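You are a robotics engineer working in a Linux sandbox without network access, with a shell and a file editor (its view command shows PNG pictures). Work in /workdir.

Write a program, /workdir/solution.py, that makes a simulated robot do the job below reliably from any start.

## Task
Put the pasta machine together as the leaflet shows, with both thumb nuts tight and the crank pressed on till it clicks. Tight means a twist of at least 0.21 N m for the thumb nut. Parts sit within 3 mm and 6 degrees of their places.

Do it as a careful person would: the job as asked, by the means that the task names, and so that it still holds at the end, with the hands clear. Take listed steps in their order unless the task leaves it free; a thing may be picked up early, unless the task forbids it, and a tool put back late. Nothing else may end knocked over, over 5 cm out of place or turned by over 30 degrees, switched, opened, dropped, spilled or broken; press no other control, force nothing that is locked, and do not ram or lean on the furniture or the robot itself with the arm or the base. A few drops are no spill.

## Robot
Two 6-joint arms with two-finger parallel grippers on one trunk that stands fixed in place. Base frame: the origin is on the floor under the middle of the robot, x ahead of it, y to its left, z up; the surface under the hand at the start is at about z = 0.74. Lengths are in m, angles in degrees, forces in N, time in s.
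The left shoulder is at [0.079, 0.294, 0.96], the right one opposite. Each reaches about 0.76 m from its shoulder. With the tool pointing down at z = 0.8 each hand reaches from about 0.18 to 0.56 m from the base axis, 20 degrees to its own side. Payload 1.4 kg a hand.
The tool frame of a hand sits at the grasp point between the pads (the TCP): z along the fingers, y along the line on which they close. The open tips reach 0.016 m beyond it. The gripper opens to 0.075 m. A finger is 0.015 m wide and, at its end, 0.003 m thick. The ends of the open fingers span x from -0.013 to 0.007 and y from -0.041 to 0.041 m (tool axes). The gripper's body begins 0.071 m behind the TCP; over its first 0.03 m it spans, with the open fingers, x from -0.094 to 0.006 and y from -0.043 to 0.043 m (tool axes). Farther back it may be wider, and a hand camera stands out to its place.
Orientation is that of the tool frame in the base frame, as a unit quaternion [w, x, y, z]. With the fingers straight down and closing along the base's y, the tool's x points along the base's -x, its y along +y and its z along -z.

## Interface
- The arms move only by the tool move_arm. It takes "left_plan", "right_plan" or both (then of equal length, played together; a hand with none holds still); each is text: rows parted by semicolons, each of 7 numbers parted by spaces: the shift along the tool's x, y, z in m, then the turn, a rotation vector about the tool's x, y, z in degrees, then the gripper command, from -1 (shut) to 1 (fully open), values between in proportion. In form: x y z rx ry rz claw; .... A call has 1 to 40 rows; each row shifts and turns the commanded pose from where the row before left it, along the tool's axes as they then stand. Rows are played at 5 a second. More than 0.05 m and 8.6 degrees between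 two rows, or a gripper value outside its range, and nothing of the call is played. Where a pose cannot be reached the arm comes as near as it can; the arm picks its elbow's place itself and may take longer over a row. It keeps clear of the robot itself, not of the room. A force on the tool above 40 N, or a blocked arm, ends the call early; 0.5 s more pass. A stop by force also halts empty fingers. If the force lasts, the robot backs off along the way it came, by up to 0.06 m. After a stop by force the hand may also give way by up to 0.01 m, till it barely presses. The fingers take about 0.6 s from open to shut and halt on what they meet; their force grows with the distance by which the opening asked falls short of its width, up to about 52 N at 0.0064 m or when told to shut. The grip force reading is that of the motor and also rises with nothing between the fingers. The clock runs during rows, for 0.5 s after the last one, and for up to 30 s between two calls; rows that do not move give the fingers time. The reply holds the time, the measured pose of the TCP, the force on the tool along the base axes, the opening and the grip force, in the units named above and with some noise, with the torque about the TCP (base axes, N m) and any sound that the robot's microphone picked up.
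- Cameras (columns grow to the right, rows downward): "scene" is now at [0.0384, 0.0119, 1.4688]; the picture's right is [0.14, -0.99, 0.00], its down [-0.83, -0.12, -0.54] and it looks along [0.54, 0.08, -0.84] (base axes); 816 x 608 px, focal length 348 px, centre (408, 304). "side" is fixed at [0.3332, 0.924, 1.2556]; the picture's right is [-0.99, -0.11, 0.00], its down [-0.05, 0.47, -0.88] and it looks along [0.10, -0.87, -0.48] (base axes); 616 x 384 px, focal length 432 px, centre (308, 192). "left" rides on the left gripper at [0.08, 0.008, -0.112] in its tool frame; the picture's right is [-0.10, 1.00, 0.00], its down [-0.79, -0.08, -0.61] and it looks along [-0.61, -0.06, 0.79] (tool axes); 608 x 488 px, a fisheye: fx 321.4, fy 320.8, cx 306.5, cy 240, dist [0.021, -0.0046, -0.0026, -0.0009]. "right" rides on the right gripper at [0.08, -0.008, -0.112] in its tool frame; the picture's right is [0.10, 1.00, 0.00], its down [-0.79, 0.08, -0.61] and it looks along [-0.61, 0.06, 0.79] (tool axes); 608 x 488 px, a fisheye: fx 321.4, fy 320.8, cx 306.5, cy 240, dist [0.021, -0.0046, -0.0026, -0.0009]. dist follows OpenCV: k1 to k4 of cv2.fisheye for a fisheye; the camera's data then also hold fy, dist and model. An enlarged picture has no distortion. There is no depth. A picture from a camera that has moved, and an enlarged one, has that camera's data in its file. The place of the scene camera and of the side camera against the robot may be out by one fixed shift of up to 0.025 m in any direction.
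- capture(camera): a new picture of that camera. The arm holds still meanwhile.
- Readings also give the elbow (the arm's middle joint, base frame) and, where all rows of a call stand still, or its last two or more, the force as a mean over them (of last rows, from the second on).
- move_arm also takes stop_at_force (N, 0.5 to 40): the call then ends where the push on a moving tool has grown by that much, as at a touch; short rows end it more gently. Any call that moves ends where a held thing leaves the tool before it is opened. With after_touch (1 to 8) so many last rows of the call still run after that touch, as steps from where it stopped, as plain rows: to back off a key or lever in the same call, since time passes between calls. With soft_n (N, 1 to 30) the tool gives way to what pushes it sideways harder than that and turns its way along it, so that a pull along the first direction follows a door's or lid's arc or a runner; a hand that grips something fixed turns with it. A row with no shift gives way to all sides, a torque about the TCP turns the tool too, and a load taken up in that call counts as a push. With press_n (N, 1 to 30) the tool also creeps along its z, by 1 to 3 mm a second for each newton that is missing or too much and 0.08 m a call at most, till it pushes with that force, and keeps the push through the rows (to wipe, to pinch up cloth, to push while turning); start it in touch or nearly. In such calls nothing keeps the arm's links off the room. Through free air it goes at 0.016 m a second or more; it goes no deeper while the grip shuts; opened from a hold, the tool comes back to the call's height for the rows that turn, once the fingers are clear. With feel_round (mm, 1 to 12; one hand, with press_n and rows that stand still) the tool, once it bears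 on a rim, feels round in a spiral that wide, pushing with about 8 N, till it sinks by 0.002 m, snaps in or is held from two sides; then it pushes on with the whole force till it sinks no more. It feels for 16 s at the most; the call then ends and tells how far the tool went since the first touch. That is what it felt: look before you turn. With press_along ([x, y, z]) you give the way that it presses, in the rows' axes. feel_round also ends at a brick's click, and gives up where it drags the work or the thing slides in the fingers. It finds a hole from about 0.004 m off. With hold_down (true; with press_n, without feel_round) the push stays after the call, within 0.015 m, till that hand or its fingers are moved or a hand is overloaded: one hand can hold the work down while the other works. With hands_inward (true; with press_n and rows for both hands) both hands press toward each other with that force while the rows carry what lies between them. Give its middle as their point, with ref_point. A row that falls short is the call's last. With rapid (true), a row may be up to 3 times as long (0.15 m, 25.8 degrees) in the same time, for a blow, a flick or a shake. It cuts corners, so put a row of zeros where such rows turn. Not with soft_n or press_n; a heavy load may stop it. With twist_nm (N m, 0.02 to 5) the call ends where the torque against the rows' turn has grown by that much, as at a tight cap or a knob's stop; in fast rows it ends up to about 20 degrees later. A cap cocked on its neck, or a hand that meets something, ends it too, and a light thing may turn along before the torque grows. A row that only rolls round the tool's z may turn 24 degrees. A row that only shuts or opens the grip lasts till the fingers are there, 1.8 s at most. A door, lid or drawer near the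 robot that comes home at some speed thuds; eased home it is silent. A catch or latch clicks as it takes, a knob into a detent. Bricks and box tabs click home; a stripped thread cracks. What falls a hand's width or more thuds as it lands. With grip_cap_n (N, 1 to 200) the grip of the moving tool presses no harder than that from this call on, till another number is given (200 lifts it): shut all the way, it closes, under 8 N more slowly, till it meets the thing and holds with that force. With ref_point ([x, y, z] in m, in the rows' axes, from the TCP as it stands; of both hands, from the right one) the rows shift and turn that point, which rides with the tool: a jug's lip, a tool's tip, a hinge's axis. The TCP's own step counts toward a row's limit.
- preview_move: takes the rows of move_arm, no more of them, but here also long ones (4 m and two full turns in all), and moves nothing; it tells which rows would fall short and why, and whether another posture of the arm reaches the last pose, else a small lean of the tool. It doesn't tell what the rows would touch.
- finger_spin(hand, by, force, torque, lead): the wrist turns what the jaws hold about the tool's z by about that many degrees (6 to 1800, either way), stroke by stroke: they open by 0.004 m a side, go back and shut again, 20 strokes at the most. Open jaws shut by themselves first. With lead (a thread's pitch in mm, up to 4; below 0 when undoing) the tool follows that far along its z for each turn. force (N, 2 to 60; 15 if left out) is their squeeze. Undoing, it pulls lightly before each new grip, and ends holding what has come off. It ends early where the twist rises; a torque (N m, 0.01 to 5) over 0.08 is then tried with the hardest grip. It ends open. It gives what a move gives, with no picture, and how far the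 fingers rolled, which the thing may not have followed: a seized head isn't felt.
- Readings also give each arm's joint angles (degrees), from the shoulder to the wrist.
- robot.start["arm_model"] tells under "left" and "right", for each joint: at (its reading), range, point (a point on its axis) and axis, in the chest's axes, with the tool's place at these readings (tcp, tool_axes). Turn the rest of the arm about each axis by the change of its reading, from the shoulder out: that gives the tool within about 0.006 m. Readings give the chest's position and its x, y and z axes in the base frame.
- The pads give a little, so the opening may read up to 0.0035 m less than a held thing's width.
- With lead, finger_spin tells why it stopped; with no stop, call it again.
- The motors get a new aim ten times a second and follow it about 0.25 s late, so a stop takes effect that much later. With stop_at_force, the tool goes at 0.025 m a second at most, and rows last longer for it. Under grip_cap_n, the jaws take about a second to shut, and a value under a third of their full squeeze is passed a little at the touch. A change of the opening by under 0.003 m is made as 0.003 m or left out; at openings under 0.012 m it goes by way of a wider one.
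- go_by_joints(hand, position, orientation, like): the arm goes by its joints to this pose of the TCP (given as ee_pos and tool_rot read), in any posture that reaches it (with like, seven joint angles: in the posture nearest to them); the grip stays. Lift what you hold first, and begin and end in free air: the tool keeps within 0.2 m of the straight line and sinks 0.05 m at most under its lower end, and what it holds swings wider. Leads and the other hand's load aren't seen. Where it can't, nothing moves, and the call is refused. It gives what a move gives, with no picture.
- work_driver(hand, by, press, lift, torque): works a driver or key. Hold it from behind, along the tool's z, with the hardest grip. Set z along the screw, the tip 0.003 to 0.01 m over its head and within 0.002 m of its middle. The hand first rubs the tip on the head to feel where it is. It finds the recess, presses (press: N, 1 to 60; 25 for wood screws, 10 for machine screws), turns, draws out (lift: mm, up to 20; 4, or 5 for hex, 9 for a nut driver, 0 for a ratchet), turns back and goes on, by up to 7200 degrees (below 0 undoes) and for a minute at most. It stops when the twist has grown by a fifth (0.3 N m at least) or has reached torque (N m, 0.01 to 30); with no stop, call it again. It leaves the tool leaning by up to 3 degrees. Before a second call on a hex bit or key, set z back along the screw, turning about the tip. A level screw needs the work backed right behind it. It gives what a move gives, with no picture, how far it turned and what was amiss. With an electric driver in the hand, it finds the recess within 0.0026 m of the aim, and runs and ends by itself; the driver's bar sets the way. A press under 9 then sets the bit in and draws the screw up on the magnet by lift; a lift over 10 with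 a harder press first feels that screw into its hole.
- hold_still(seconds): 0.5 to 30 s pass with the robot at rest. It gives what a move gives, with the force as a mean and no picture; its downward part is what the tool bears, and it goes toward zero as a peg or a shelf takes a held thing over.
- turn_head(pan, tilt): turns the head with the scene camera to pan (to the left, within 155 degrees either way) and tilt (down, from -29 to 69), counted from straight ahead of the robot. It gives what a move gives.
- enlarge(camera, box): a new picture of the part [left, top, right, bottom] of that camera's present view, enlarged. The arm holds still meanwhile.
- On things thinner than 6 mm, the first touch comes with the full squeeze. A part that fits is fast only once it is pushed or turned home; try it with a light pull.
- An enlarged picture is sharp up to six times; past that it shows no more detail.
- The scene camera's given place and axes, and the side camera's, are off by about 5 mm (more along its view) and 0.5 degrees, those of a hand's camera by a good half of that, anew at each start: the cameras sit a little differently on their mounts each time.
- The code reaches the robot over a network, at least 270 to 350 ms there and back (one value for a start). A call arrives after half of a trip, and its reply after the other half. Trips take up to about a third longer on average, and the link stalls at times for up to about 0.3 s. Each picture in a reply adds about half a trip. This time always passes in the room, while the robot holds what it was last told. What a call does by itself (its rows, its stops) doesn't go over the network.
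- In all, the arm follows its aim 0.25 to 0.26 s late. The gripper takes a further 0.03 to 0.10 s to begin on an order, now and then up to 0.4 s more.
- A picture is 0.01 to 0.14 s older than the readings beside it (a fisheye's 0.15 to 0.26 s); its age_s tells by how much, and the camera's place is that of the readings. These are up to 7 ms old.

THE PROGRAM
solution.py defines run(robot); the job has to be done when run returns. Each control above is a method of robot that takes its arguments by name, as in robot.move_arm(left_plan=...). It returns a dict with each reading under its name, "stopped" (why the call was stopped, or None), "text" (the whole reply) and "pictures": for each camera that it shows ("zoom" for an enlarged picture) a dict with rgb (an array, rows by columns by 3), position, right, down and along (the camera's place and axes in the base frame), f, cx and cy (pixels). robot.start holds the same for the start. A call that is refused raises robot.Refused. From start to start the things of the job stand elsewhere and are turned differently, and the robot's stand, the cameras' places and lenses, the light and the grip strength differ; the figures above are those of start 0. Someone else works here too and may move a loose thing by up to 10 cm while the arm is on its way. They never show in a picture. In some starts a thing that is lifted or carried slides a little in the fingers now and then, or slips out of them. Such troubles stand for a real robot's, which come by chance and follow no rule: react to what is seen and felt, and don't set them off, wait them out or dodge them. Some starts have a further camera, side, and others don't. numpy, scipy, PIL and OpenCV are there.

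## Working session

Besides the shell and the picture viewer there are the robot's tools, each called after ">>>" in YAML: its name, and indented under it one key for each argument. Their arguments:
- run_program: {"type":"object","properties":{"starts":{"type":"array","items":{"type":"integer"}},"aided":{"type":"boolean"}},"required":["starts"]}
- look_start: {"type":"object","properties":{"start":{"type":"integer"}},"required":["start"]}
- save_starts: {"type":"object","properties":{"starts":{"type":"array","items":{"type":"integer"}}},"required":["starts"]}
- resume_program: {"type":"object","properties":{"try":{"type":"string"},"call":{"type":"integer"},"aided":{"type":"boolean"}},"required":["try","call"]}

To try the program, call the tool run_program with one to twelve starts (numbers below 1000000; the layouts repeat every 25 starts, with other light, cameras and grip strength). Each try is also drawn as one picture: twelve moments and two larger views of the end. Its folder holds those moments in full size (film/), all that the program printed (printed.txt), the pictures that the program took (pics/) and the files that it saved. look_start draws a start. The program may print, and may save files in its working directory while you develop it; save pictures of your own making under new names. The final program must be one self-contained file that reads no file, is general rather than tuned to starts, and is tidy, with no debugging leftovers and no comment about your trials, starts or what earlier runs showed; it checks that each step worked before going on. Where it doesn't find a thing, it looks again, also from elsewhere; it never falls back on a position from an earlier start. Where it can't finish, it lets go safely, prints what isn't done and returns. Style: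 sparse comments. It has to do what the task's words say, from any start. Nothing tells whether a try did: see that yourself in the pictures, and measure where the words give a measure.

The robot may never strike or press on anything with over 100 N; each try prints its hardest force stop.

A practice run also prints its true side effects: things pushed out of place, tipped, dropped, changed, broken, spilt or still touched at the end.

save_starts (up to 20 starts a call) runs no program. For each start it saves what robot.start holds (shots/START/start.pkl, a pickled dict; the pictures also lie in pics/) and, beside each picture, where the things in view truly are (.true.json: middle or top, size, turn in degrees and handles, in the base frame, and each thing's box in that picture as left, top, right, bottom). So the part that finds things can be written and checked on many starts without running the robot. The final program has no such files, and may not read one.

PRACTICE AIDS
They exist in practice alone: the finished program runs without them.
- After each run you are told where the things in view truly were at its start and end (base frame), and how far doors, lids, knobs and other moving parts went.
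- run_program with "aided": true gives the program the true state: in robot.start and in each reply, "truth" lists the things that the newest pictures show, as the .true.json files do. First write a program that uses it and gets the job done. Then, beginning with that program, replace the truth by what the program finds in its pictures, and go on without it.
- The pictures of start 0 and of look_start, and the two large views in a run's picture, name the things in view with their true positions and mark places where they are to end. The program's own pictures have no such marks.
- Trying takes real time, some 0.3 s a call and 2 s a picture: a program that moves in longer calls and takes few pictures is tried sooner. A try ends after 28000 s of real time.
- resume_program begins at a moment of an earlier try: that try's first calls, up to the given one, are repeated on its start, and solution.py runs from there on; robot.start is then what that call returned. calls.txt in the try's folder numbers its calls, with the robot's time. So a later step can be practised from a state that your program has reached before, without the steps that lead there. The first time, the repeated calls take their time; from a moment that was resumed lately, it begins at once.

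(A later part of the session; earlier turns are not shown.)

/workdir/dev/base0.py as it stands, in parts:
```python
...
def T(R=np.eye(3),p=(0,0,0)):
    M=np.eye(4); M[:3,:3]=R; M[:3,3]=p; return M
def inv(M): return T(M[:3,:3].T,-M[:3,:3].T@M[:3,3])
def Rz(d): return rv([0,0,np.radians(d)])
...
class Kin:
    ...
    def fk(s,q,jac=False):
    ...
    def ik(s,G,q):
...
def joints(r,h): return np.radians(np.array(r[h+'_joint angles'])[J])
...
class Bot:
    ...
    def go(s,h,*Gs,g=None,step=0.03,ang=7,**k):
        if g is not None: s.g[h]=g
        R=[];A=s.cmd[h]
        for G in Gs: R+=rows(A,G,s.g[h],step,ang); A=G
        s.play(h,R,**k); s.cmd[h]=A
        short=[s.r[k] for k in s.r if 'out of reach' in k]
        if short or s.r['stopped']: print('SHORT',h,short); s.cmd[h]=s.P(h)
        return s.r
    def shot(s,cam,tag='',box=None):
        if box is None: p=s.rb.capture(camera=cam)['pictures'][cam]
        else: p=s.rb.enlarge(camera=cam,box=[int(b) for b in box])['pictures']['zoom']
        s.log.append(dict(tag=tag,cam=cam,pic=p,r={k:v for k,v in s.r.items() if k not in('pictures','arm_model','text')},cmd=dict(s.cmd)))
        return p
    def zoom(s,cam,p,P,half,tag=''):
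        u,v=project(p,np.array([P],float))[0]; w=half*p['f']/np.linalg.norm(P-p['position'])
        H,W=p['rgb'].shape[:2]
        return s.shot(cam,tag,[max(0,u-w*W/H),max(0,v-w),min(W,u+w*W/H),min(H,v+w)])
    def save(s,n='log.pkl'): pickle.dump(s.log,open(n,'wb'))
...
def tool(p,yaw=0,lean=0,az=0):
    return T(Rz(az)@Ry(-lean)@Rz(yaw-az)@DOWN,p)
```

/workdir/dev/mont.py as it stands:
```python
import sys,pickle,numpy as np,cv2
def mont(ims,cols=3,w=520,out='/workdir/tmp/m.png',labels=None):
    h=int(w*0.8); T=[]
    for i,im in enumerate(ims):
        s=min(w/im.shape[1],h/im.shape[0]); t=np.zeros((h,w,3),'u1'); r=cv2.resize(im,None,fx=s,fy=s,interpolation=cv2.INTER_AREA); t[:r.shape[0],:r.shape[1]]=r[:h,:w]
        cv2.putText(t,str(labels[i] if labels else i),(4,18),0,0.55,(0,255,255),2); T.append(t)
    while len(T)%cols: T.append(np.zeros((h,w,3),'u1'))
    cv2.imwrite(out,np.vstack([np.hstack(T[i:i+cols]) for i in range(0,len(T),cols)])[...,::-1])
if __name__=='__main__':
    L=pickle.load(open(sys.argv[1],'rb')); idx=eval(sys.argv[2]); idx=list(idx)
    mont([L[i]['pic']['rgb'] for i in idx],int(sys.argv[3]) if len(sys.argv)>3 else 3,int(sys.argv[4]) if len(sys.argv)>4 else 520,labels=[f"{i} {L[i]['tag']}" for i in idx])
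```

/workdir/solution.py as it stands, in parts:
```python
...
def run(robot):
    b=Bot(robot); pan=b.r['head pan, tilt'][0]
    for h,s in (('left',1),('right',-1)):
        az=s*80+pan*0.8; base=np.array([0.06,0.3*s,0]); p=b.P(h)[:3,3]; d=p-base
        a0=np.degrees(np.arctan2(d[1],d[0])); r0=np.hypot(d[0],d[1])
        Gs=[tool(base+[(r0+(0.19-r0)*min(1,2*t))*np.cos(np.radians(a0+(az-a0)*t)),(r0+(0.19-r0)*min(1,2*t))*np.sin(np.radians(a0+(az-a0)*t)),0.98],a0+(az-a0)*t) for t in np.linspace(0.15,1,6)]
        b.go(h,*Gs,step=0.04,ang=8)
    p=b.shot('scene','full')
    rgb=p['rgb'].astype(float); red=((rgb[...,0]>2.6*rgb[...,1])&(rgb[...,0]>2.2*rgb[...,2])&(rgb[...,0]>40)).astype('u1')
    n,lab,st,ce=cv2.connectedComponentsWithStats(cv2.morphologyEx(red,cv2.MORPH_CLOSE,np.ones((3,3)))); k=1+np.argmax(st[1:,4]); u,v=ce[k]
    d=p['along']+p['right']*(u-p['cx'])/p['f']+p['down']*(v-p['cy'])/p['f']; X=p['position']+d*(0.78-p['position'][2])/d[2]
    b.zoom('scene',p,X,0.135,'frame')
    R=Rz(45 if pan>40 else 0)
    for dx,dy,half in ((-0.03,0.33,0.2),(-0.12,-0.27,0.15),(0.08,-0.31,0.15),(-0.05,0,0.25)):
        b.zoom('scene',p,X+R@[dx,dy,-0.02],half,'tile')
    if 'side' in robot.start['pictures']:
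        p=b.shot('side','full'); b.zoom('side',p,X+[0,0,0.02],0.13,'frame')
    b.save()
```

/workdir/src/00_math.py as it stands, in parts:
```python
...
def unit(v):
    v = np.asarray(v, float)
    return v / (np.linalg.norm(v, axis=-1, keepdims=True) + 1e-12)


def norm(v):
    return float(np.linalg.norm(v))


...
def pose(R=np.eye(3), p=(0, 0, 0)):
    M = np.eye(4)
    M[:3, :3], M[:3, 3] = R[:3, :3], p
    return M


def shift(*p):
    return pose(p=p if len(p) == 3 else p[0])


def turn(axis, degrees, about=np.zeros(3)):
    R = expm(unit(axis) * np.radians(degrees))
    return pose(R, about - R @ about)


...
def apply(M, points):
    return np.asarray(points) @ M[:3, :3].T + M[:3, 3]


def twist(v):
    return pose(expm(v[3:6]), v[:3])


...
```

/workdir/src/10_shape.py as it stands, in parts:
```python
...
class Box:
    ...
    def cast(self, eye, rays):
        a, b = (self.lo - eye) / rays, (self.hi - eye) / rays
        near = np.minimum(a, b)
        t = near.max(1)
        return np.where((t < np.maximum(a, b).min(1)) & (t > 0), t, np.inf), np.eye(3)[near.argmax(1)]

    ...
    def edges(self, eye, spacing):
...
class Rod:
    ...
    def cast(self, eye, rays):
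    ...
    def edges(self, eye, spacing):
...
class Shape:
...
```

View /workdir/tmp/m.png

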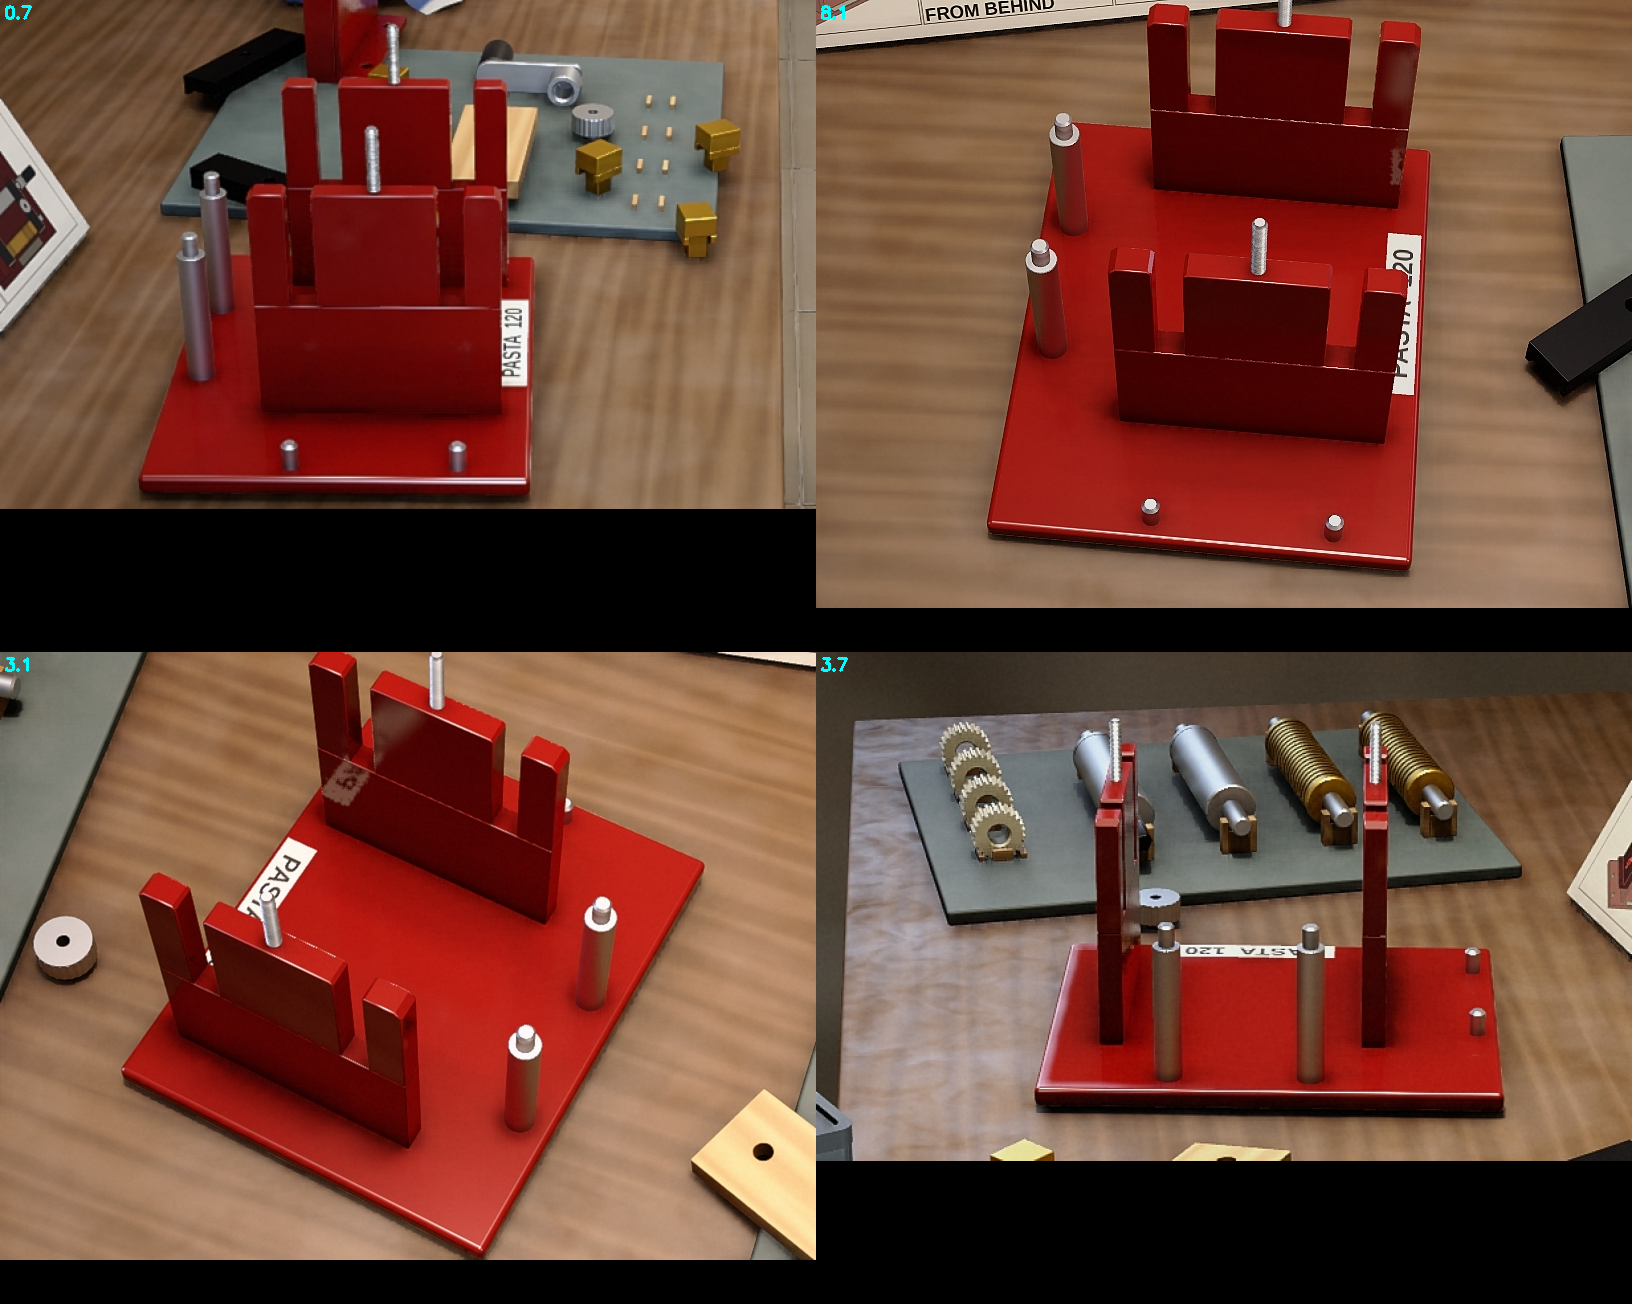

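```bash
cd /workdir; cat > src/20_vision.py <<'EOF'
# ---------------------------------------------------------------- pictures and model fitting

class View:
    """One picture with its lens; pose has the columns right, down, along and position."""

    def __init__(self, picture, white=np.ones(3)):
        self.image = cv2.GaussianBlur(picture["rgb"].astype(np.float32), (0, 0), 0.7)
        self.height, self.width = self.image.shape[:2]
        self.focal = np.array([picture["f"], picture.get("fy", picture["f"])])
        self.centre = np.array([picture["cx"], picture["cy"]]) - 0.5
        self.dist = picture["dist"] if picture.get("model") == "fisheye" else None
        u, _, vt = np.linalg.svd(np.c_[picture["right"], picture["down"], picture["along"]])
        self.told = pose(u @ vt, picture["position"])
        self.pose = self.told
        self.white = white
        self.noise = 1.5 + 1.5 * float(np.median(np.abs(np.diff(self.image[::4], axis=1)).sum(2)))

    def bend(self, t):
        return t * np.polyval([*self.dist[::-1], 1], t * t)

    def project(self, points):
        if self.dist is None:
            return points[:, :2] / np.maximum(points[:, 2:], 1e-4) * self.focal + self.centre
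        r = np.hypot(points[:, 0], points[:, 1]) + 1e-12
        t = np.minimum(np.arctan2(r, points[:, 2]), 1.4)
        return points[:, :2] * (self.bend(t) / r)[:, None] * self.focal + self.centre

    def rays(self, pixels):
        p = (pixels - self.centre) / self.focal
        if self.dist is None:
            return unit(np.c_[p, np.ones(len(p))])
        grid = np.linspace(0, 1.4, 400)
        t = np.interp(np.hypot(p[:, 0], p[:, 1]), self.bend(grid), grid)
        return np.c_[unit(p) * np.sin(t)[:, None], np.cos(t)]

    def pixels(self, points):
        return self.project(apply(inv(self.pose), np.atleast_2d(points)))

    def on_plane(self, pixels, z):
        rays = self.rays(np.atleast_2d(pixels)) @ self.pose[:3, :3].T
        return self.pose[:3, 3] + rays * ((z - self.pose[2, 3]) / rays[:, 2:])

    def shows(self, pixels, margin=4):
        ok = np.all((pixels > margin) & (pixels < np.array([self.width, self.height]) - 1 - margin), axis=-1)
        return ok & (np.linalg.norm((pixels - self.centre) / self.focal, axis=-1) < (9 if self.dist is None else 1.03))

    def colours(self, pixels):
        maps = pixels.reshape(len(pixels), -1, 2).astype(np.float32)
        found = cv2.remap(self.image, maps, None, cv2.INTER_LINEAR, borderMode=cv2.BORDER_REPLICATE)
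        return found.reshape(*pixels.shape[:-1], 3)


def trace(bodies, rays):
    """What camera rays meet first among bodies, given as (shape, pose in the camera's frame)."""
    depth, normal = np.full(len(rays), np.inf), np.zeros_like(rays)
    material, owner = np.full(len(rays), OTHER), np.full(len(rays), -1)
    for index, (shape, M) in enumerate(bodies):
        t, n, m = shape.cast(inv(M)[:3, 3], rays @ M[:3, :3])
        nearer = t < depth
        depth[nearer], normal[nearer], material[nearer], owner[nearer] = t[nearer], n[nearer], m[nearer], index
    return depth, normal, material, owner


Outline = namedtuple("Outline", "points pixels normals materials")


def outline(view, shape, M, others=(), step=7):
    """The visible edges of a shape at pose M in the camera's frame, with the material on either side."""
    eye = inv(M)[:3, 3]
    scale = view.focal[0] / max(norm(eye - shape.middle), 0.08)
    points, tangents = shape.edges(eye, max(step / scale, shape.size / 70))
    seen = apply(M, points)
    pixels = view.project(seen)
    along = view.project(apply(M, points + 1e-4 * tangents)) - pixels
    keep = view.shows(pixels) & (seen[:, 2] > 0.01) & (np.linalg.norm(along, axis=1) > 2e-5 * scale)
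    points, pixels, distance = points[keep], pixels[keep], np.linalg.norm(seen[keep], axis=1)
    normals = unit(along[keep] @ [[0, 1], [-1, 0]])
    reach = normals * (0.7 + 0.6 * MM * view.focal[0] / distance)[:, None]
    rays = view.rays(np.vstack([pixels - reach, pixels + reach]))
    depth, normal, material, owner = (a.reshape(2, len(points), *a.shape[1:])
                                      for a in trace([(shape, M), *others], rays))
    behind = np.minimum(depth - distance, 1)
    own = (owner == 0) & (np.abs(behind) < 6 * MM)
    differ = ((material[0] != material[1]) | (np.abs((normal[0] * normal[1]).sum(1)) < 0.8)
              | (np.abs(behind[0] - behind[1]) > 5 * MM))
    keep = own.any(0) & (own | (behind > -2 * MM)).all(0) & differ
    return Outline(points[keep], pixels[keep], normals[keep], material.T[keep])
EOF
cat > dev/build.py <<'EOF'
import glob,sys
def source(upto='99'):
    return '\n\n'.join(open(f).read().rstrip('\n')+'\n' for f in sorted(glob.glob('/workdir/src/*.py')) if f.split('/')[-1][:2]<=upto)
if __name__=='__main__':
    open('/workdir/solution.py','w').write(source())
EOF
cat > dev/lib.py <<'EOF'
import sys,glob,pickle,json,time
for _f in sorted(glob.glob('/workdir/src/*.py')): exec(compile(open(_f).read(),_f,'exec'))
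np.set_printoptions(precision=4, suppress=True, linewidth=170)
from mont import mont
def load(p): return pickle.load(open(p,'rb'))
def truth(s):
    seen={}
    for c in ['scene','left','right','side']:
        try: t=json.load(open(f'/workdir/shots/{s%25}/pics/000_{c}.true.json'))
        except: continue
        for th in t['things']: seen[(th['name'],tuple(th['centre']))]=th
    return list(seen.values())
def true_frame(s):
    t=[t for t in truth(s) if 'frame' in t['name']][0]; return pose(turn(Z,t['yaw']),[*t['centre'][:2],0.74])
def draw(view,items,k=1,others=()):
    im=cv2.resize(view.image.clip(0,255).astype('u1'),None,fx=k,fy=k,interpolation=cv2.INTER_CUBIC)
    for i,(sh,M) in enumerate(items):
        o=outline(view,sh,M,[x for j,x in enumerate(items) if j!=i]+list(others),step=4)
        for p in o.pixels: cv2.circle(im,tuple(np.round(((p+.5)*k-.5)*16).astype(int)),12,(0,255,0),-1,cv2.LINE_AA,4)
    return im
EOF
python3 - <<'EOF'
import sys; sys.path.insert(0,'dev')
from lib import *
L=load('runs/007_start8/log.pkl'); v=View(L[1]['pic'])
K=np.array([[v.focal[0],0,v.centre[0]],[0,v.focal[0],v.centre[1]],[0,0,1]])
P=np.array([[-115,93.5,10],[-115,-93.5,10],[115,-93.5,10],[115,93.5,10]])*MM; U=np.array([[174,522],[594,561],[613,150],[257,123.]])
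M0=inv(v.pose)@true_frame(8)
from scipy.optimize import least_squares
t=least_squares(lambda t:(v.project(apply(shift(t)@M0,P))-U).ravel(),np.zeros(3)); print(t.x,t.fun.round(1))
M=inv(shift(t.x)@M0)
def bp(u,w,ax,val):
    d=M[:3,:3]@v.rays(np.array([[u,w]],float))[0]; return ((M[:3,3]+d*(val*MM-M[ax,3])/d[ax])/MM).round(1)
a=bp(303,420,2,10); print(a,bp(569,442,2,10), 'far',bp(339,189,2,10),bp(582,207,2,10))
for n,u,w in [('seam',299,351),('seam',580,373),('slot',338,354),('slot',370,356),('slot',508,367),('slot',540,370),('top',294,265),('top',592,287)]: print(n,bp(u,w,0,a[0]))
print('stud',bp(443,270,0,a[0]+6),bp(444,222,0,a[0]+6))
p=bp(236,347,2,10); print('post',p,bp(257,225,2,10),bp(226,258,0,p[0]),bp(223,244,0,p[0]))
p=bp(335,517,2,10); print('dowel',p,bp(518,534,2,10),bp(334,504,0,p[0]))
print('label',bp(572,233,2,10),bp(598,395,2,10))
EOF
```

```text
[-0.006   0.0018  0.0312] [ 1.6 -1.2 -0.2 -0.8  3.   2.5 -4.7 -0.2]
[-57.4  43.8  10. ] [-56.3 -79.2  10. ] far [77.2 43.8 10. ] [ 78.7 -78.1  10. ]
seam [-57.4  42.8  69.9]
seam [-57.4 -79.5  72.2]
slot [-57.4  25.6  70.2]
slot [-57.4  11.6  70.9]
slot [-57.4 -48.4  71.9]
slot [-57.4 -62.3  71.8]
top [-57.4  41.6 135.5]
top [-57.4 -79.3 138. ]
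stud [-51.4 -18.7 132.3] [-51.4 -18.6 165.4]
post [-21.1  80.8  10. ] [50.8 81.5 10. ] [-21.1  79.6  83.5] [-21.1  80.   94.1]
dowel [-105.7   22.8   10. ] [-105.6  -59.3   10. ] [-105.7   22.9   22.5]
label [ 62.1 -74.   10. ] [-29.8 -91.3  10. ]
```

```bash
cd /workdir; cat > dev/shapefit.py <<'EOF'
from lib import *
from scipy.spatial import cKDTree
def cands(view,line,reach):
    s=np.arange(-reach-2,reach+3); t=line.normals@[[0,-1],[1,0]]
    px=line.pixels[:,None]+s[None,:,None]*line.normals[:,None]
    c3=[view.colours(px+k*t[:,None]) for k in(-1.5,0,1.5)]; c=sum(c3)/3
    g=np.linalg.norm(c[:,2:]-c[:,:-2],axis=2); gt=np.linalg.norm(c3[2]-c3[0],axis=2)[:,2:-2]/1.5
    a,b,d=g[:,:-2],g[:,1:-1],g[:,2:]
    peak=(b>a)&(b>=d); off=s[2:-2]+np.where(peak,0.5*(a-d)/np.minimum(a-2*b+d,-1e-6),0)
    w=peak*b*b/(b*b+(3*view.noise)**2)*(b*b/(b*b+gt*gt+1e-6))**2
    return off,w
def step(make,par,obs,free,sig,psig=0.5,tsig=(0.02,0.1),others=None):
    """obs: list of [views, M_cam]; joint GN over poses and shape parameters"""
    sh=make(par); shs=[make({**par,k:par[k]+0.01}) for k in free]; nf=len(free)
    H=np.eye(nf)/psig**2; g=np.zeros(nf); blocks=[]; sup=[]
    for oi,(views,M) in enumerate(obs):
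        A=[];B=[];R=[];W=[]
        for v in views:
            o=outline(v,sh,M,getattr(v,'others',()),step=5)
            if len(o.points)<5: continue
            eye=inv(M)[:3,3]; sp=max(5/(v.focal[0]/max(norm(eye-sh.middle),0.08)),sh.size/70)
            raw=sh.edges(eye,sp)[0]; idx=cKDTree(raw).query(o.points)[1]
            Js=[]
            for s2 in shs:
                r2=s2.edges(eye,sp)[0]; p2=r2[idx] if len(r2)==len(raw) else o.points
                Js.append(np.clip(((v.project(apply(M,p2))-o.pixels)*o.normals).sum(1)/0.01,-40,40))
            C=shift(sh.middle)
            Jp=[((v.project(apply(M@C@twist(e*1e-5)@inv(C),o.points))-o.pixels)*o.normals).sum(1)/1e-5 for e in np.eye(6)]
            s_=sig*getattr(v,'k',1)
            off,w=cands(v,o,int(3*s_)+2); r=w*np.exp(-off**2/2/s_**2); S=r.sum(1)
            R.append((r*off).sum(1)/(S+1e-9)); W.append(S/(S+0.15)/s_**2*0.3); A.append(np.array(Jp).T); B.append(np.array(Js).T.reshape(len(S),nf))
        if not A: blocks.append(None); sup.append(0); continue
        A,B,R,W=map(np.concatenate,(A,B,R,W)); sup.append(round(float(W.mean()*s_**2/0.3),2))
        Haa=A.T@(A*W[:,None])+np.diag([tsig[0]**-2]*3+[tsig[1]**-2]*3); Hab=A.T@(B*W[:,None]); ga=A.T@(W*R); Hi=np.linalg.inv(Haa)
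        H+=B.T@(B*W[:,None])-Hab.T@Hi@Hab; g+=B.T@(W*R)-Hab.T@Hi@ga; blocks.append((Hi,Hab,ga))
    d=np.linalg.solve(H,g) if nf else np.zeros(0)
    for k,x in zip(free,d): par[k]=float(par[k]+1.3*x)
    for o,b in zip(obs,blocks):
        if b: C=shift(sh.middle); o[1]=o[1]@C@twist(1.3*b[0]@(b[2]-b[1]@d))@inv(C)
    return sup
def slide(v,sh,M,R=60,st=2):
    o=outline(v,sh,M,getattr(v,'others',()),step=9); best=(-1,0,0); t=o.normals@[[0,-1],[1,0]]
    D=np.array([(a,b) for a in np.arange(-R,R+1,st) for b in np.arange(-R,R+1,st)],float)
    px=o.pixels[None]+D[:,None]
    g=np.linalg.norm(v.colours(px+st*o.normals)-v.colours(px-st*o.normals),axis=2); gt=np.linalg.norm(v.colours(px+st*t)-v.colours(px-st*t),axis=2)
    e=np.maximum(g-gt,0); sc=(e/(e+25)).mean(1); d=D[sc.argmax()]
    c=apply(M,sh.middle); r=v.rays(v.project(c[None])+d)[0]
    return pose(M,M[:3,3]+r*norm(c)-c)
def show(make,par,obs,cols=3,w=520,crop=False):
    ims=[]
    for views,M in obs:
        v=views[0]; sh=make(par); k=1
        if crop:
            c=v.project(apply(M,sh.corners)); lo=np.maximum(c.min(0)-10,0).astype(int); hi=np.minimum(c.max(0)+10,[v.width,v.height]).astype(int); k=max(1,int(np.ceil(w/max(hi-lo))))
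        im=draw(v,[(sh,M)],k,getattr(v,'others',()))
        ims.append(im[lo[1]*k:hi[1]*k,lo[0]*k:hi[0]*k] if crop else im)
    mont(ims,cols,w)
def pp(par): print({k:round(v,2) for k,v in par.items()})
EOF
cat > dev/fit_frame.py <<'EOF'
from shapefit import *
def make(p):
    g=lambda k:p[k]; S=[Box((-115,115),(-93.5,93.5),(0,g('b')),RED,g('fb'))]
    for c in (g('xl'),g('xr')):
        xs=(c-g('t'),c+g('t')); y=g('yc'); w=g('w'); a,b=g('s')-g('sw'),g('s')+g('sw')
        S+=[Box(xs,(y-w,y+w),(g('b')-1,g('zs')),RED,0.6)]+[Box(xs,(y+u,y+v),(g('zs')-1,g('zt')),RED,g('ft')) for u,v in((-w,-b),(-a,a),(b,w))]
        S+=[Rod(2,(c,y),(g('zt'),g('zstud')),g('rs'),STEEL)]
    for s in(-1,1):
        c=(g('px')+s*g('pd'),g('py')); S+=[Rod(2,c,(g('b'),g('pz')),g('pr'),STEEL),Rod(2,c,(g('pz'),g('pz2')),g('pr2'),STEEL)]
        c=(g('dx'),g('yc')+s*g('dd')); S+=[Rod(2,c,(g('b'),g('dz')-1.5),g('dr'),STEEL,(True,False)),Rod(2,c,(g('dz')-1.5,g('dz')),(g('dr'),g('dr')-1.5),STEEL)]
    S+=[Box((g('l0'),g('l1')),(g('l2'),g('l3')),(g('b'),g('b')+.2),WHITE,0)]
    return Shape(S)
par=dict(b=10,fb=1.5,xl=-51.5,xr=83,t=6,yc=-18.3,w=61,s=37,sw=7,zs=71,zt=135,ft=1,zstud=166,rs=3,px=15,pd=36,py=80.5,pz=83.5,pr=6.5,pz2=94,pr2=4,dx=-106,dd=41,dz=22,dr=4,l0=-30,l1=62,l2=-91,l3=-74)
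obs=[];pr=[]
for s in range(12):
    L=load(f'runs/007_start{s}/log.pkl')
    for i in(1,7):
        v=View(L[i]['pic']); M=inv(v.pose)@true_frame(s); obs.append([[v],slide(v,make(par),M,75,3)])
for sg in(6,5,4,3,3,2,2): sup=step(make,par,obs,[],sg)
print(sup); obs=[o for o,s in zip(obs,sup) if s>0.42]
for sg in(3,3,2,2,2,1.5,1.5,1.2,1,1,1,1,1,1): sup=step(make,par,obs,[k for k in par if k!='zstud'],sg,psig=1)
print(sup); pp(par); show(make,par,obs[:4],2,760)
EOF
cd dev; time PYTHONPATH=. python3 -c "import os; os.chdir('/workdir'); import sys; sys.path.insert(0,'/workdir/dev'); exec(open('dev/fit_frame.py').read())"
```

```text
Traceback (most recent call last):
  File "<string>", line 1, in <module>
    import os; os.chdir('/workdir'); import sys; sys.path.insert(0,'/workdir/dev'); exec(open('dev/fit_frame.py').read())
                                                                                    ~~~~^^^^^^^^^^^^^^^^^^^^^^^^^^^^^^^^^
  File "<string>", line 1, in <module>
    import os; os.chdir('/workdir'); import sys; sys.path.insert(0,'/workdir/dev'); exec(open('dev/fit_frame.py').read())
    ^^^^^^^^^^^^^^^^^^^^^^
  File "/workdir/dev/shapefit.py", line 1, in <module>
    from lib import *
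  File "/workdir/dev/lib.py", line 2, in <module>
    for _f in sorted(glob.glob('/workdir/src/*.py')): exec(compile(open(_f).read(),_f,'exec'))
                                                      ~~~~^^^^^^^^^^^^^^^^^^^^^^^^^^^^^^^^^^^^
  File "/workdir/src/00_math.py", line 5, in <module>
    import cv2
ModuleNotFoundError: No module named 'cv2'

real	0m0.063s
user	0m0.039s
sys	0m0.014s
```

View /workdir/tmp/m.png

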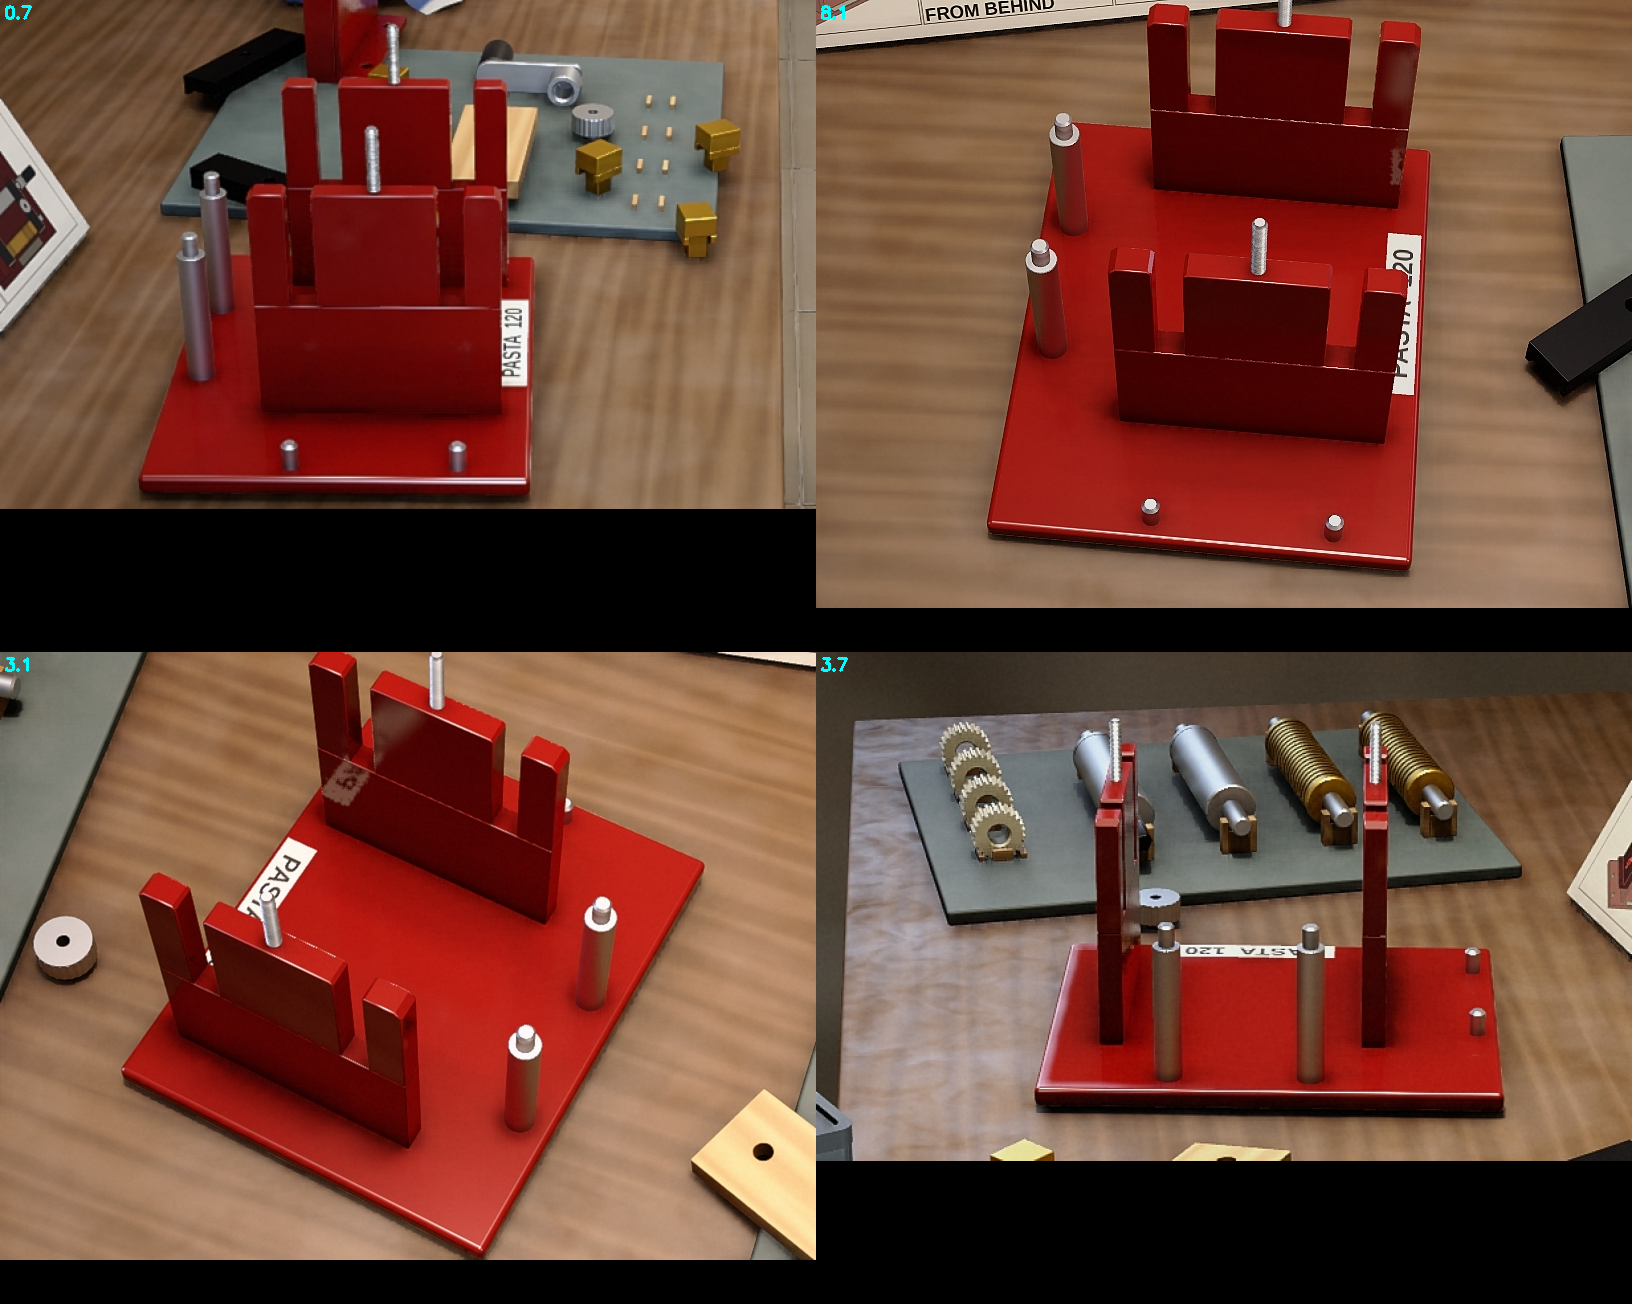

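```bash
cd /workdir
time python3 dev/fit_frame.py
```

```text
[0.79, 0.78, 0.8, 0.78, 0.81, 0.8, 0.81, 0.81, 0.8, 0.68, 0.8, 0.81, 0.78, 0.78, 0.81, 0.77, 0.8, 0.77, 0.8, 0.77, 0.82, 0.77, 0.81, 0.69]
[0.77, 0.75, 0.79, 0.74, 0.82, 0.78, 0.77, 0.79, 0.78, 0.63, 0.8, 0.8, 0.76, 0.72, 0.79, 0.74, 0.83, 0.74, 0.8, 0.75, 0.79, 0.71, 0.78, 0.63]
{'b': 12.31, 'fb': 2.94, 'xl': -51.22, 'xr': 81.35, 't': 5.95, 'yc': -18.35, 'w': 60.16, 's': 36.17, 'sw': 6.4, 'zs': 73.53, 'zt': 132.74, 'ft': 0.54, 'zstud': 166, 'rs': 1.88, 'px': 15.01, 'pd': 35.15, 'py': 78.11, 'pz': 81.82, 'pr': 6.97, 'pz2': 92.04, 'pr2': 3.79, 'dx': -104.64, 'dd': 40.16, 'dz': 24.82, 'dr': 3.98, 'l0': -30.33, 'l1': 60.34, 'l2': -90.72, 'l3': -74.5}
real	0m44.921s
user	0m45.091s
sys	0m0.885s
```

```bash
cd /workdir; cat > solution.py <<'EOF'
import sys,os; sys.path.insert(0,'/workdir/dev')
from base0 import *
def run(robot):
    b=Bot(robot); rng=np.random.default_rng(1)
    p=b.shot('scene','full'); cam=p['position']; h='left'
    b.go('right',tool([0.2,-0.5,0.98],-50))
    P=np.array([0.45,0.12,1.13]); ray=(P-cam)/np.linalg.norm(P-cam); z=P-[0.06,0.3,1.13]; z-=ray*(z@ray); z/=np.linalg.norm(z)
    x=-ray; R=np.c_[x,np.cross(z,x),z]
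    print(b.K[h].ik(T(R,P),joints(b.r,h)))
    def jgo(h,G):
        q0=joints(b.r,h); q1,e,a=b.K[h].ik(G,q0)
        if e>0.001 or a>0.5: return False
        n=int(np.abs(q1-q0).max()/0.2)+1
        b.go(h,*[b.K[h].fk(q0+(q1-q0)*(i+1)/n) for i in range(n)]); robot.hold_still(seconds=0.5); return True
    b.go(h,tool([0.36,0.2,1.03],-15,35,-15))
    for roll,g in ((0,1),(0,-1),(90,-1),(-90,0),(45,0)):
        b.g[h]=g; print(jgo(h,T(R@Rz(roll),P))); b.r=robot.hold_still(seconds=1); b.zoom('scene',p,P-0.07*z,0.13,'grip'); b.shot(h,'self')
    b.g[h]=1; jgo(h,tool([0.36,0.2,1.03],-15,35,-15)); jgo(h,tool([0.3,0.3,0.98]))
    F=np.array(eval(open('/workdir/tmp/F.txt').read())[str(round(cam[2],3))])
    for h,s in(('left',1),('right',-1)):
        n=0; base=np.array([0.06,0.3*s,0])
        for _ in range(400):
            c=F+[rng.uniform(-.13,.08),rng.uniform(-.1,.1),rng.uniform(0.94,0.97)]; d=c-base; az=np.degrees(np.arctan2(d[1],d[0]))
            G=tool(c,az+rng.uniform(-110,110),rng.uniform(0,35),az+rng.uniform(-30,30))
            if (inv(G)@np.r_[F[:2],0.8,1])[0]<-0.05: continue
            if jgo(h,G):
                pic=b.shot(h,'hand'); b.zoom(h,pic,np.r_[F[:2],0.83],0.085,'hz'); n+=1
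                if n==14: break
        jgo(h,tool([0.2,0.5*s,0.98],50*s))
    b.zoom('scene',p,np.r_[F[:2],0.81],0.14,'frame')
    b.save()
EOF
python3 - <<'EOF'
import sys; sys.path.insert(0,'dev')
from lib import *
open('tmp/F.txt','w').write(str({str(round(load(f'shots/{s}/start.pkl')['pictures']['scene']['position'][2],3)):[*map(float,true_frame(s)[:2,3]),0] for s in (6,13,23)}))
print(open('tmp/F.txt').read())
EOF
```

```text
{'1.464': [0.432, 0.09, 0], '1.462': [0.36, 0.008, 0]}
```

```bash
cd /workdir; python3 - <<'EOF'
s=open('solution.py').read()
s=s.replace("""np.array(eval(open('/workdir/tmp/F.txt').read())[str(round(cam[2],3))])""","np.array([0.432,0.09,0] if robot.start['head pan, tilt'][0]>3 else [0.36,0.008,0])")
open('solution.py','w').write(s)
EOF
```

```text
(no output)
```

>>> run_program:
  starts: [6,23,31]

```text
start 6: the program ran to its end; ended at 213 s after 139 calls; force stops 0; side effects: none; picture: runs/008_start6/film.png
truly, at the start (base frame, m): pasta machine frame middle [0.432, 0.09, 0.823], turned -86.0 degrees; drive roller middle [0.361, 0.392, 0.769], turned -1.0 degrees; smooth roller middle [0.423, 0.397, 0.769], turned -1.0 degrees; grooved roller middle [0.485, 0.395, 0.769], turned -1.0 degrees; grooved roller middle [0.547, 0.393, 0.769], turned -1.0 degrees; gear middle [0.286, 0.505, 0.764], turned -1.0 degrees; gear middle [0.285, 0.453, 0.764], turned -1.0 degrees; gear middle [0.283, 0.401, 0.764], turned -1.0 degrees; gear middle [0.282, 0.349, 0.764], turned -1.0 degrees; bearing block middle [0.493, -0.098, 0.754], turned 172.0 degrees; bearing block middle [0.344, -0.235, 0.763], turned 60.0 degrees; bearing block middle [0.444, -0.073, 0.751], turned -3.0 degrees; bearing block middle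 [0.259, -0.365, 0.763], turned 143.0 degrees; keeper bar middle [0.57, -0.099, 0.754], turned 152.0 degrees; keeper bar middle [0.526, -0.194, 0.756], turned 85.0 degrees; feed table middle [0.362, -0.139, 0.76], turned -137.0 degrees
truly, at the end (base frame, m): pasta machine frame middle [0.432, 0.09, 0.823], turned -86.0 degrees; drive roller middle [0.361, 0.392, 0.769], turned -1.0 degrees; smooth roller middle [0.423, 0.397, 0.769], turned -1.0 degrees; grooved roller middle [0.485, 0.395, 0.769], turned -1.0 degrees; grooved roller middle [0.547, 0.393, 0.769], turned -1.0 degrees; gear middle [0.286, 0.505, 0.764], turned -1.0 degrees; gear middle [0.285, 0.453, 0.764], turned -1.0 degrees; gear middle [0.283, 0.401, 0.764], turned -1.0 degrees; gear middle [0.282, 0.349, 0.764], turned -1.0 degrees; bearing block middle [0.493, -0.098, 0.754], turned 172.0 degrees; bearing block middle [0.344, -0.235, 0.763], turned 60.0 degrees; bearing block middle [0.444, -0.073, 0.751], turned -3.0 degrees; bearing block middle [0.259, -0.365, 0.763], turned 143.0 degrees; keeper bar middle [0.57, -0.099, 0.754], turned 152.0 degrees; keeper bar middle [0.526, -0.194, 0.756], turned 85.0 degrees; feed table middle [0.362, -0.139, 0.76], turned -137.0 degrees
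(array([ 0.1183,  0.5204,  2.3479, -1.5359,  0.7989,  2.0595]), np.float64(0.10465635235788685), np.float64(31.19829042400007))
False
False
False
False
False

start 23: the program ran to its end; ended at 222 s after 139 calls; force stops 0; side effects: none; picture: runs/008_start23/film.png
truly, at the start (base frame, m): pasta machine frame middle [0.36, 0.008, 0.823], turned 2.0 degrees; drive roller middle [0.356, 0.279, 0.769], turned 0.0 degrees; smooth roller middle [0.418, 0.285, 0.769], turned 0.0 degrees; grooved roller middle [0.48, 0.285, 0.769], turned 0.0 degrees; grooved roller middle [0.542, 0.285, 0.769], turned 0.0 degrees; gear middle [0.278, 0.39, 0.764], turned 0.0 degrees; gear middle [0.278, 0.338, 0.764], turned 0.0 degrees; gear middle [0.278, 0.286, 0.764], turned 0.0 degrees; gear middle [0.278, 0.234, 0.764], turned 0.0 degrees; bearing block middle [0.212, -0.372, 0.751], turned -87.0 degrees; bearing block middle [0.239, -0.273, 0.763], turned 154.0 degrees; bearing block middle [0.328, -0.195, 0.754], turned 91.0 degrees; bearing block middle [0.326, -0.38, 0.763], turned -164.0 degrees; keeper bar middle [0.528, -0.279, 0.756], turned -76.0 degrees; keeper bar middle [0.503, -0.331, 0.756], turned -86.0 degrees; feed table middle [0.381, -0.336, 0.762], turned -87.0 degrees
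truly, at the end (base frame, m): pasta machine frame middle [0.36, 0.008, 0.823], turned 2.0 degrees; drive roller middle [0.356, 0.279, 0.769], turned 0.0 degrees; smooth roller middle [0.418, 0.285, 0.769], turned 0.0 degrees; grooved roller middle [0.48, 0.285, 0.769], turned 0.0 degrees; grooved roller middle [0.542, 0.285, 0.769], turned 0.0 degrees; gear middle [0.278, 0.39, 0.764], turned 0.0 degrees; gear middle [0.278, 0.338, 0.764], turned 0.0 degrees; gear middle [0.278, 0.286, 0.764], turned 0.0 degrees; gear middle [0.278, 0.234, 0.764], turned 0.0 degrees; bearing block middle [0.212, -0.372, 0.751], turned -87.0 degrees; bearing block middle [0.239, -0.273, 0.763], turned 154.0 degrees; bearing block middle [0.328, -0.195, 0.754], turned 91.0 degrees; bearing block middle [0.326, -0.38, 0.763], turned -164.0 degrees; keeper bar middle [0.528, -0.279, 0.756], turned -76.0 degrees; keeper bar middle [0.503, -0.331, 0.756], turned -86.0 degrees; feed table middle [0.381, -0.336, 0.762], turned -87.0 degrees
(array([ 0.1192,  0.4961,  2.348 , -1.5359,  0.8077,  2.0595]), np.float64(0.09436044642597229), np.float64(29.911830970851913))
False
False
False
False
False

start 31: the program ran to its end; ended at 209 s after 139 calls; force stops 0; side effects: none; picture: runs/008_start31/film.png
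truly, at the start (base frame, m): pasta machine frame middle [0.432, 0.09, 0.823], turned -86.0 degrees; drive roller middle [0.361, 0.392, 0.769], turned -2.0 degrees; smooth roller middle [0.424, 0.397, 0.769], turned -2.0 degrees; grooved roller middle [0.485, 0.395, 0.769], turned -2.0 degrees; grooved roller middle [0.547, 0.393, 0.769], turned -2.0 degrees; gear middle [0.286, 0.505, 0.764], turned -2.0 degrees; gear middle [0.285, 0.453, 0.764], turned -2.0 degrees; gear middle [0.284, 0.401, 0.764], turned -2.0 degrees; gear middle [0.282, 0.349, 0.764], turned -2.0 degrees; bearing block middle [0.493, -0.098, 0.754], turned 172.0 degrees; bearing block middle [0.344, -0.235, 0.763], turned 60.0 degrees; bearing block middle [0.444, -0.074, 0.751], turned -3.0 degrees; bearing block middle [0.259, -0.365, 0.763], turned 143.0 degrees; keeper bar middle [0.57, -0.099, 0.754], turned 152.0 degrees; keeper bar middle [0.526, -0.194, 0.756], turned 85.0 degrees; feed table middle [0.362, -0.139, 0.76], turned -137.0 degrees
truly, at the end (base frame, m): pasta machine frame middle [0.432, 0.09, 0.823], turned -86.0 degrees; drive roller middle [0.361, 0.392, 0.769], turned -2.0 degrees; smooth roller middle [0.424, 0.397, 0.769], turned -2.0 degrees; grooved roller middle [0.485, 0.395, 0.769], turned -2.0 degrees; grooved roller middle [0.547, 0.393, 0.769], turned -2.0 degrees; gear middle [0.286, 0.505, 0.764], turned -2.0 degrees; gear middle [0.285, 0.453, 0.764], turned -2.0 degrees; gear middle [0.284, 0.401, 0.764], turned -2.0 degrees; gear middle [0.282, 0.349, 0.764], turned -2.0 degrees; bearing block middle [0.493, -0.098, 0.754], turned 172.0 degrees; bearing block middle [0.344, -0.235, 0.763], turned 60.0 degrees; bearing block middle [0.444,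 -0.074, 0.751], turned -3.0 degrees; bearing block middle [0.259, -0.365, 0.763], turned 143.0 degrees; keeper bar middle [0.57, -0.099, 0.754], turned 152.0 degrees; keeper bar middle [0.526, -0.194, 0.756], turned 85.0 degrees; feed table middle [0.362, -0.139, 0.76], turned -137.0 degrees
(array([ 0.1139,  0.5315,  2.3374, -1.5359,  0.7804,  2.0595]), np.float64(0.10691892962556246), np.float64(30.87073468589858))
False
False
False
False
False
```

```bash
cd /workdir
cat > solution.py <<'EOF'
import sys,os; sys.path.insert(0,'/workdir/dev')
from base0 import *
def run(robot):
    b=Bot(robot)
    p=b.shot('scene','full'); cam=p['position']; h='right'
    b.go('left',tool([0.2,0.5,0.98],50))
    P=np.array([0.33,0.05,1.06]); ray=(P-cam)/np.linalg.norm(P-cam); z=np.array([0.2,1,0]); z-=ray*(z@ray); z/=np.linalg.norm(z)
    x=-ray; R=np.c_[x,np.cross(z,x),z]
    def jgo(h,G):
        q0=joints(b.r,h); q1,e,a=b.K[h].ik(G,q0); print(np.degrees(q1).round(),round(e,4))
        if e>0.001 or a>0.5: return False
        n=int(np.abs(q1-q0).max()/0.15)+1
        b.go(h,*[b.K[h].fk(q0+(q1-q0)*(i+1)/n) for i in range(n)]); robot.hold_still(seconds=0.5); return True
    jgo(h,tool([0.4,-0.25,1.05],10,45,10))
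    for roll,g in ((0,1),(0,-1),(90,-1),(-90,0),(45,0)):
        b.g[h]=g; jgo(h,T(R@Rz(roll),P)); b.r=robot.hold_still(seconds=1); b.zoom('scene',p,P-0.08*z,0.115,'grip'); b.shot(h,'self')
    b.save()
EOF
```

```text
(no output)
```

>>> run_program:
  starts: [3]

```text
start 3: the program ran to its end; ended at 29 s after 21 calls; force stops 0; side effects: none; picture: runs/009_start3/film.png
truly, at the start (base frame, m): pasta machine frame middle [0.422, 0.182, 0.823], turned 171.0 degrees; drive roller middle [0.361, 0.494, 0.769], turned 6.0 degrees; smooth roller middle [0.422, 0.506, 0.769], turned 6.0 degrees; grooved roller middle [0.484, 0.513, 0.769], turned 6.0 degrees; grooved roller middle [0.546, 0.519, 0.769], turned 6.0 degrees; gear middle [0.273, 0.597, 0.764], turned 6.0 degrees; gear middle [0.278, 0.545, 0.764], turned 6.0 degrees; gear middle [0.283, 0.493, 0.764], turned 6.0 degrees; gear middle [0.288, 0.442, 0.764], turned 6.0 degrees; bearing block middle [0.285, -0.011, 0.763], turned -48.0 degrees; bearing block middle [0.421, -0.127, 0.763], turned -135.0 degrees; bearing block middle [0.283, -0.148, 0.763], turned 13.0 degrees; bearing block middle [0.207, -0.117, 0.751], turned 80.0 degrees; keeper bar middle [0.525, -0.038, 0.756], turned 117.0 degrees; keeper bar middle [0.505, -0.104, 0.756], turned -90.0 degrees; feed table middle [0.363, -0.025, 0.759], turned -117.0 degrees
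truly, at the end (base frame, m): pasta machine frame middle [0.422, 0.182, 0.823], turned 171.0 degrees; drive roller middle [0.361, 0.494, 0.769], turned 6.0 degrees; smooth roller middle [0.422, 0.506, 0.769], turned 6.0 degrees; grooved roller middle [0.484, 0.513, 0.769], turned 6.0 degrees; grooved roller middle [0.546, 0.519, 0.769], turned 6.0 degrees; gear middle [0.273, 0.597, 0.764], turned 6.0 degrees; gear middle [0.278, 0.545, 0.764], turned 6.0 degrees; gear middle [0.283, 0.493, 0.764], turned 6.0 degrees; gear middle [0.288, 0.442, 0.764], turned 6.0 degrees; bearing block middle [0.285, -0.011, 0.763], turned -48.0 degrees; bearing block middle [0.421, -0.127, 0.763], turned -135.0 degrees; bearing block middle [0.283, -0.148, 0.763], turned 13.0 degrees; bearing block middle [0.207, -0.117, 0.751], turned 80.0 degrees; keeper bar middle [0.525, -0.038, 0.756], turned 117.0 degrees; keeper bar middle [0.505, -0.104, 0.756], turned -90.0 degrees; feed table middle [0.363, -0.025, 0.759], turned -117.0 degrees
[  8. -14. 110.  39.  88.  -2.] 0.0
[ 33.  26. 135. -84.  39. 118.] 0.0268
[ 33.  26. 135. -84.  39. 118.] 0.0268
[  41.   15.  148.  -83.   48. -118.] 0.0012
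[ 32.  13. 133. -68.  38.  63.] 0.0
[ 34.  34. 137. -88.  38. 118.] 0.0757
```

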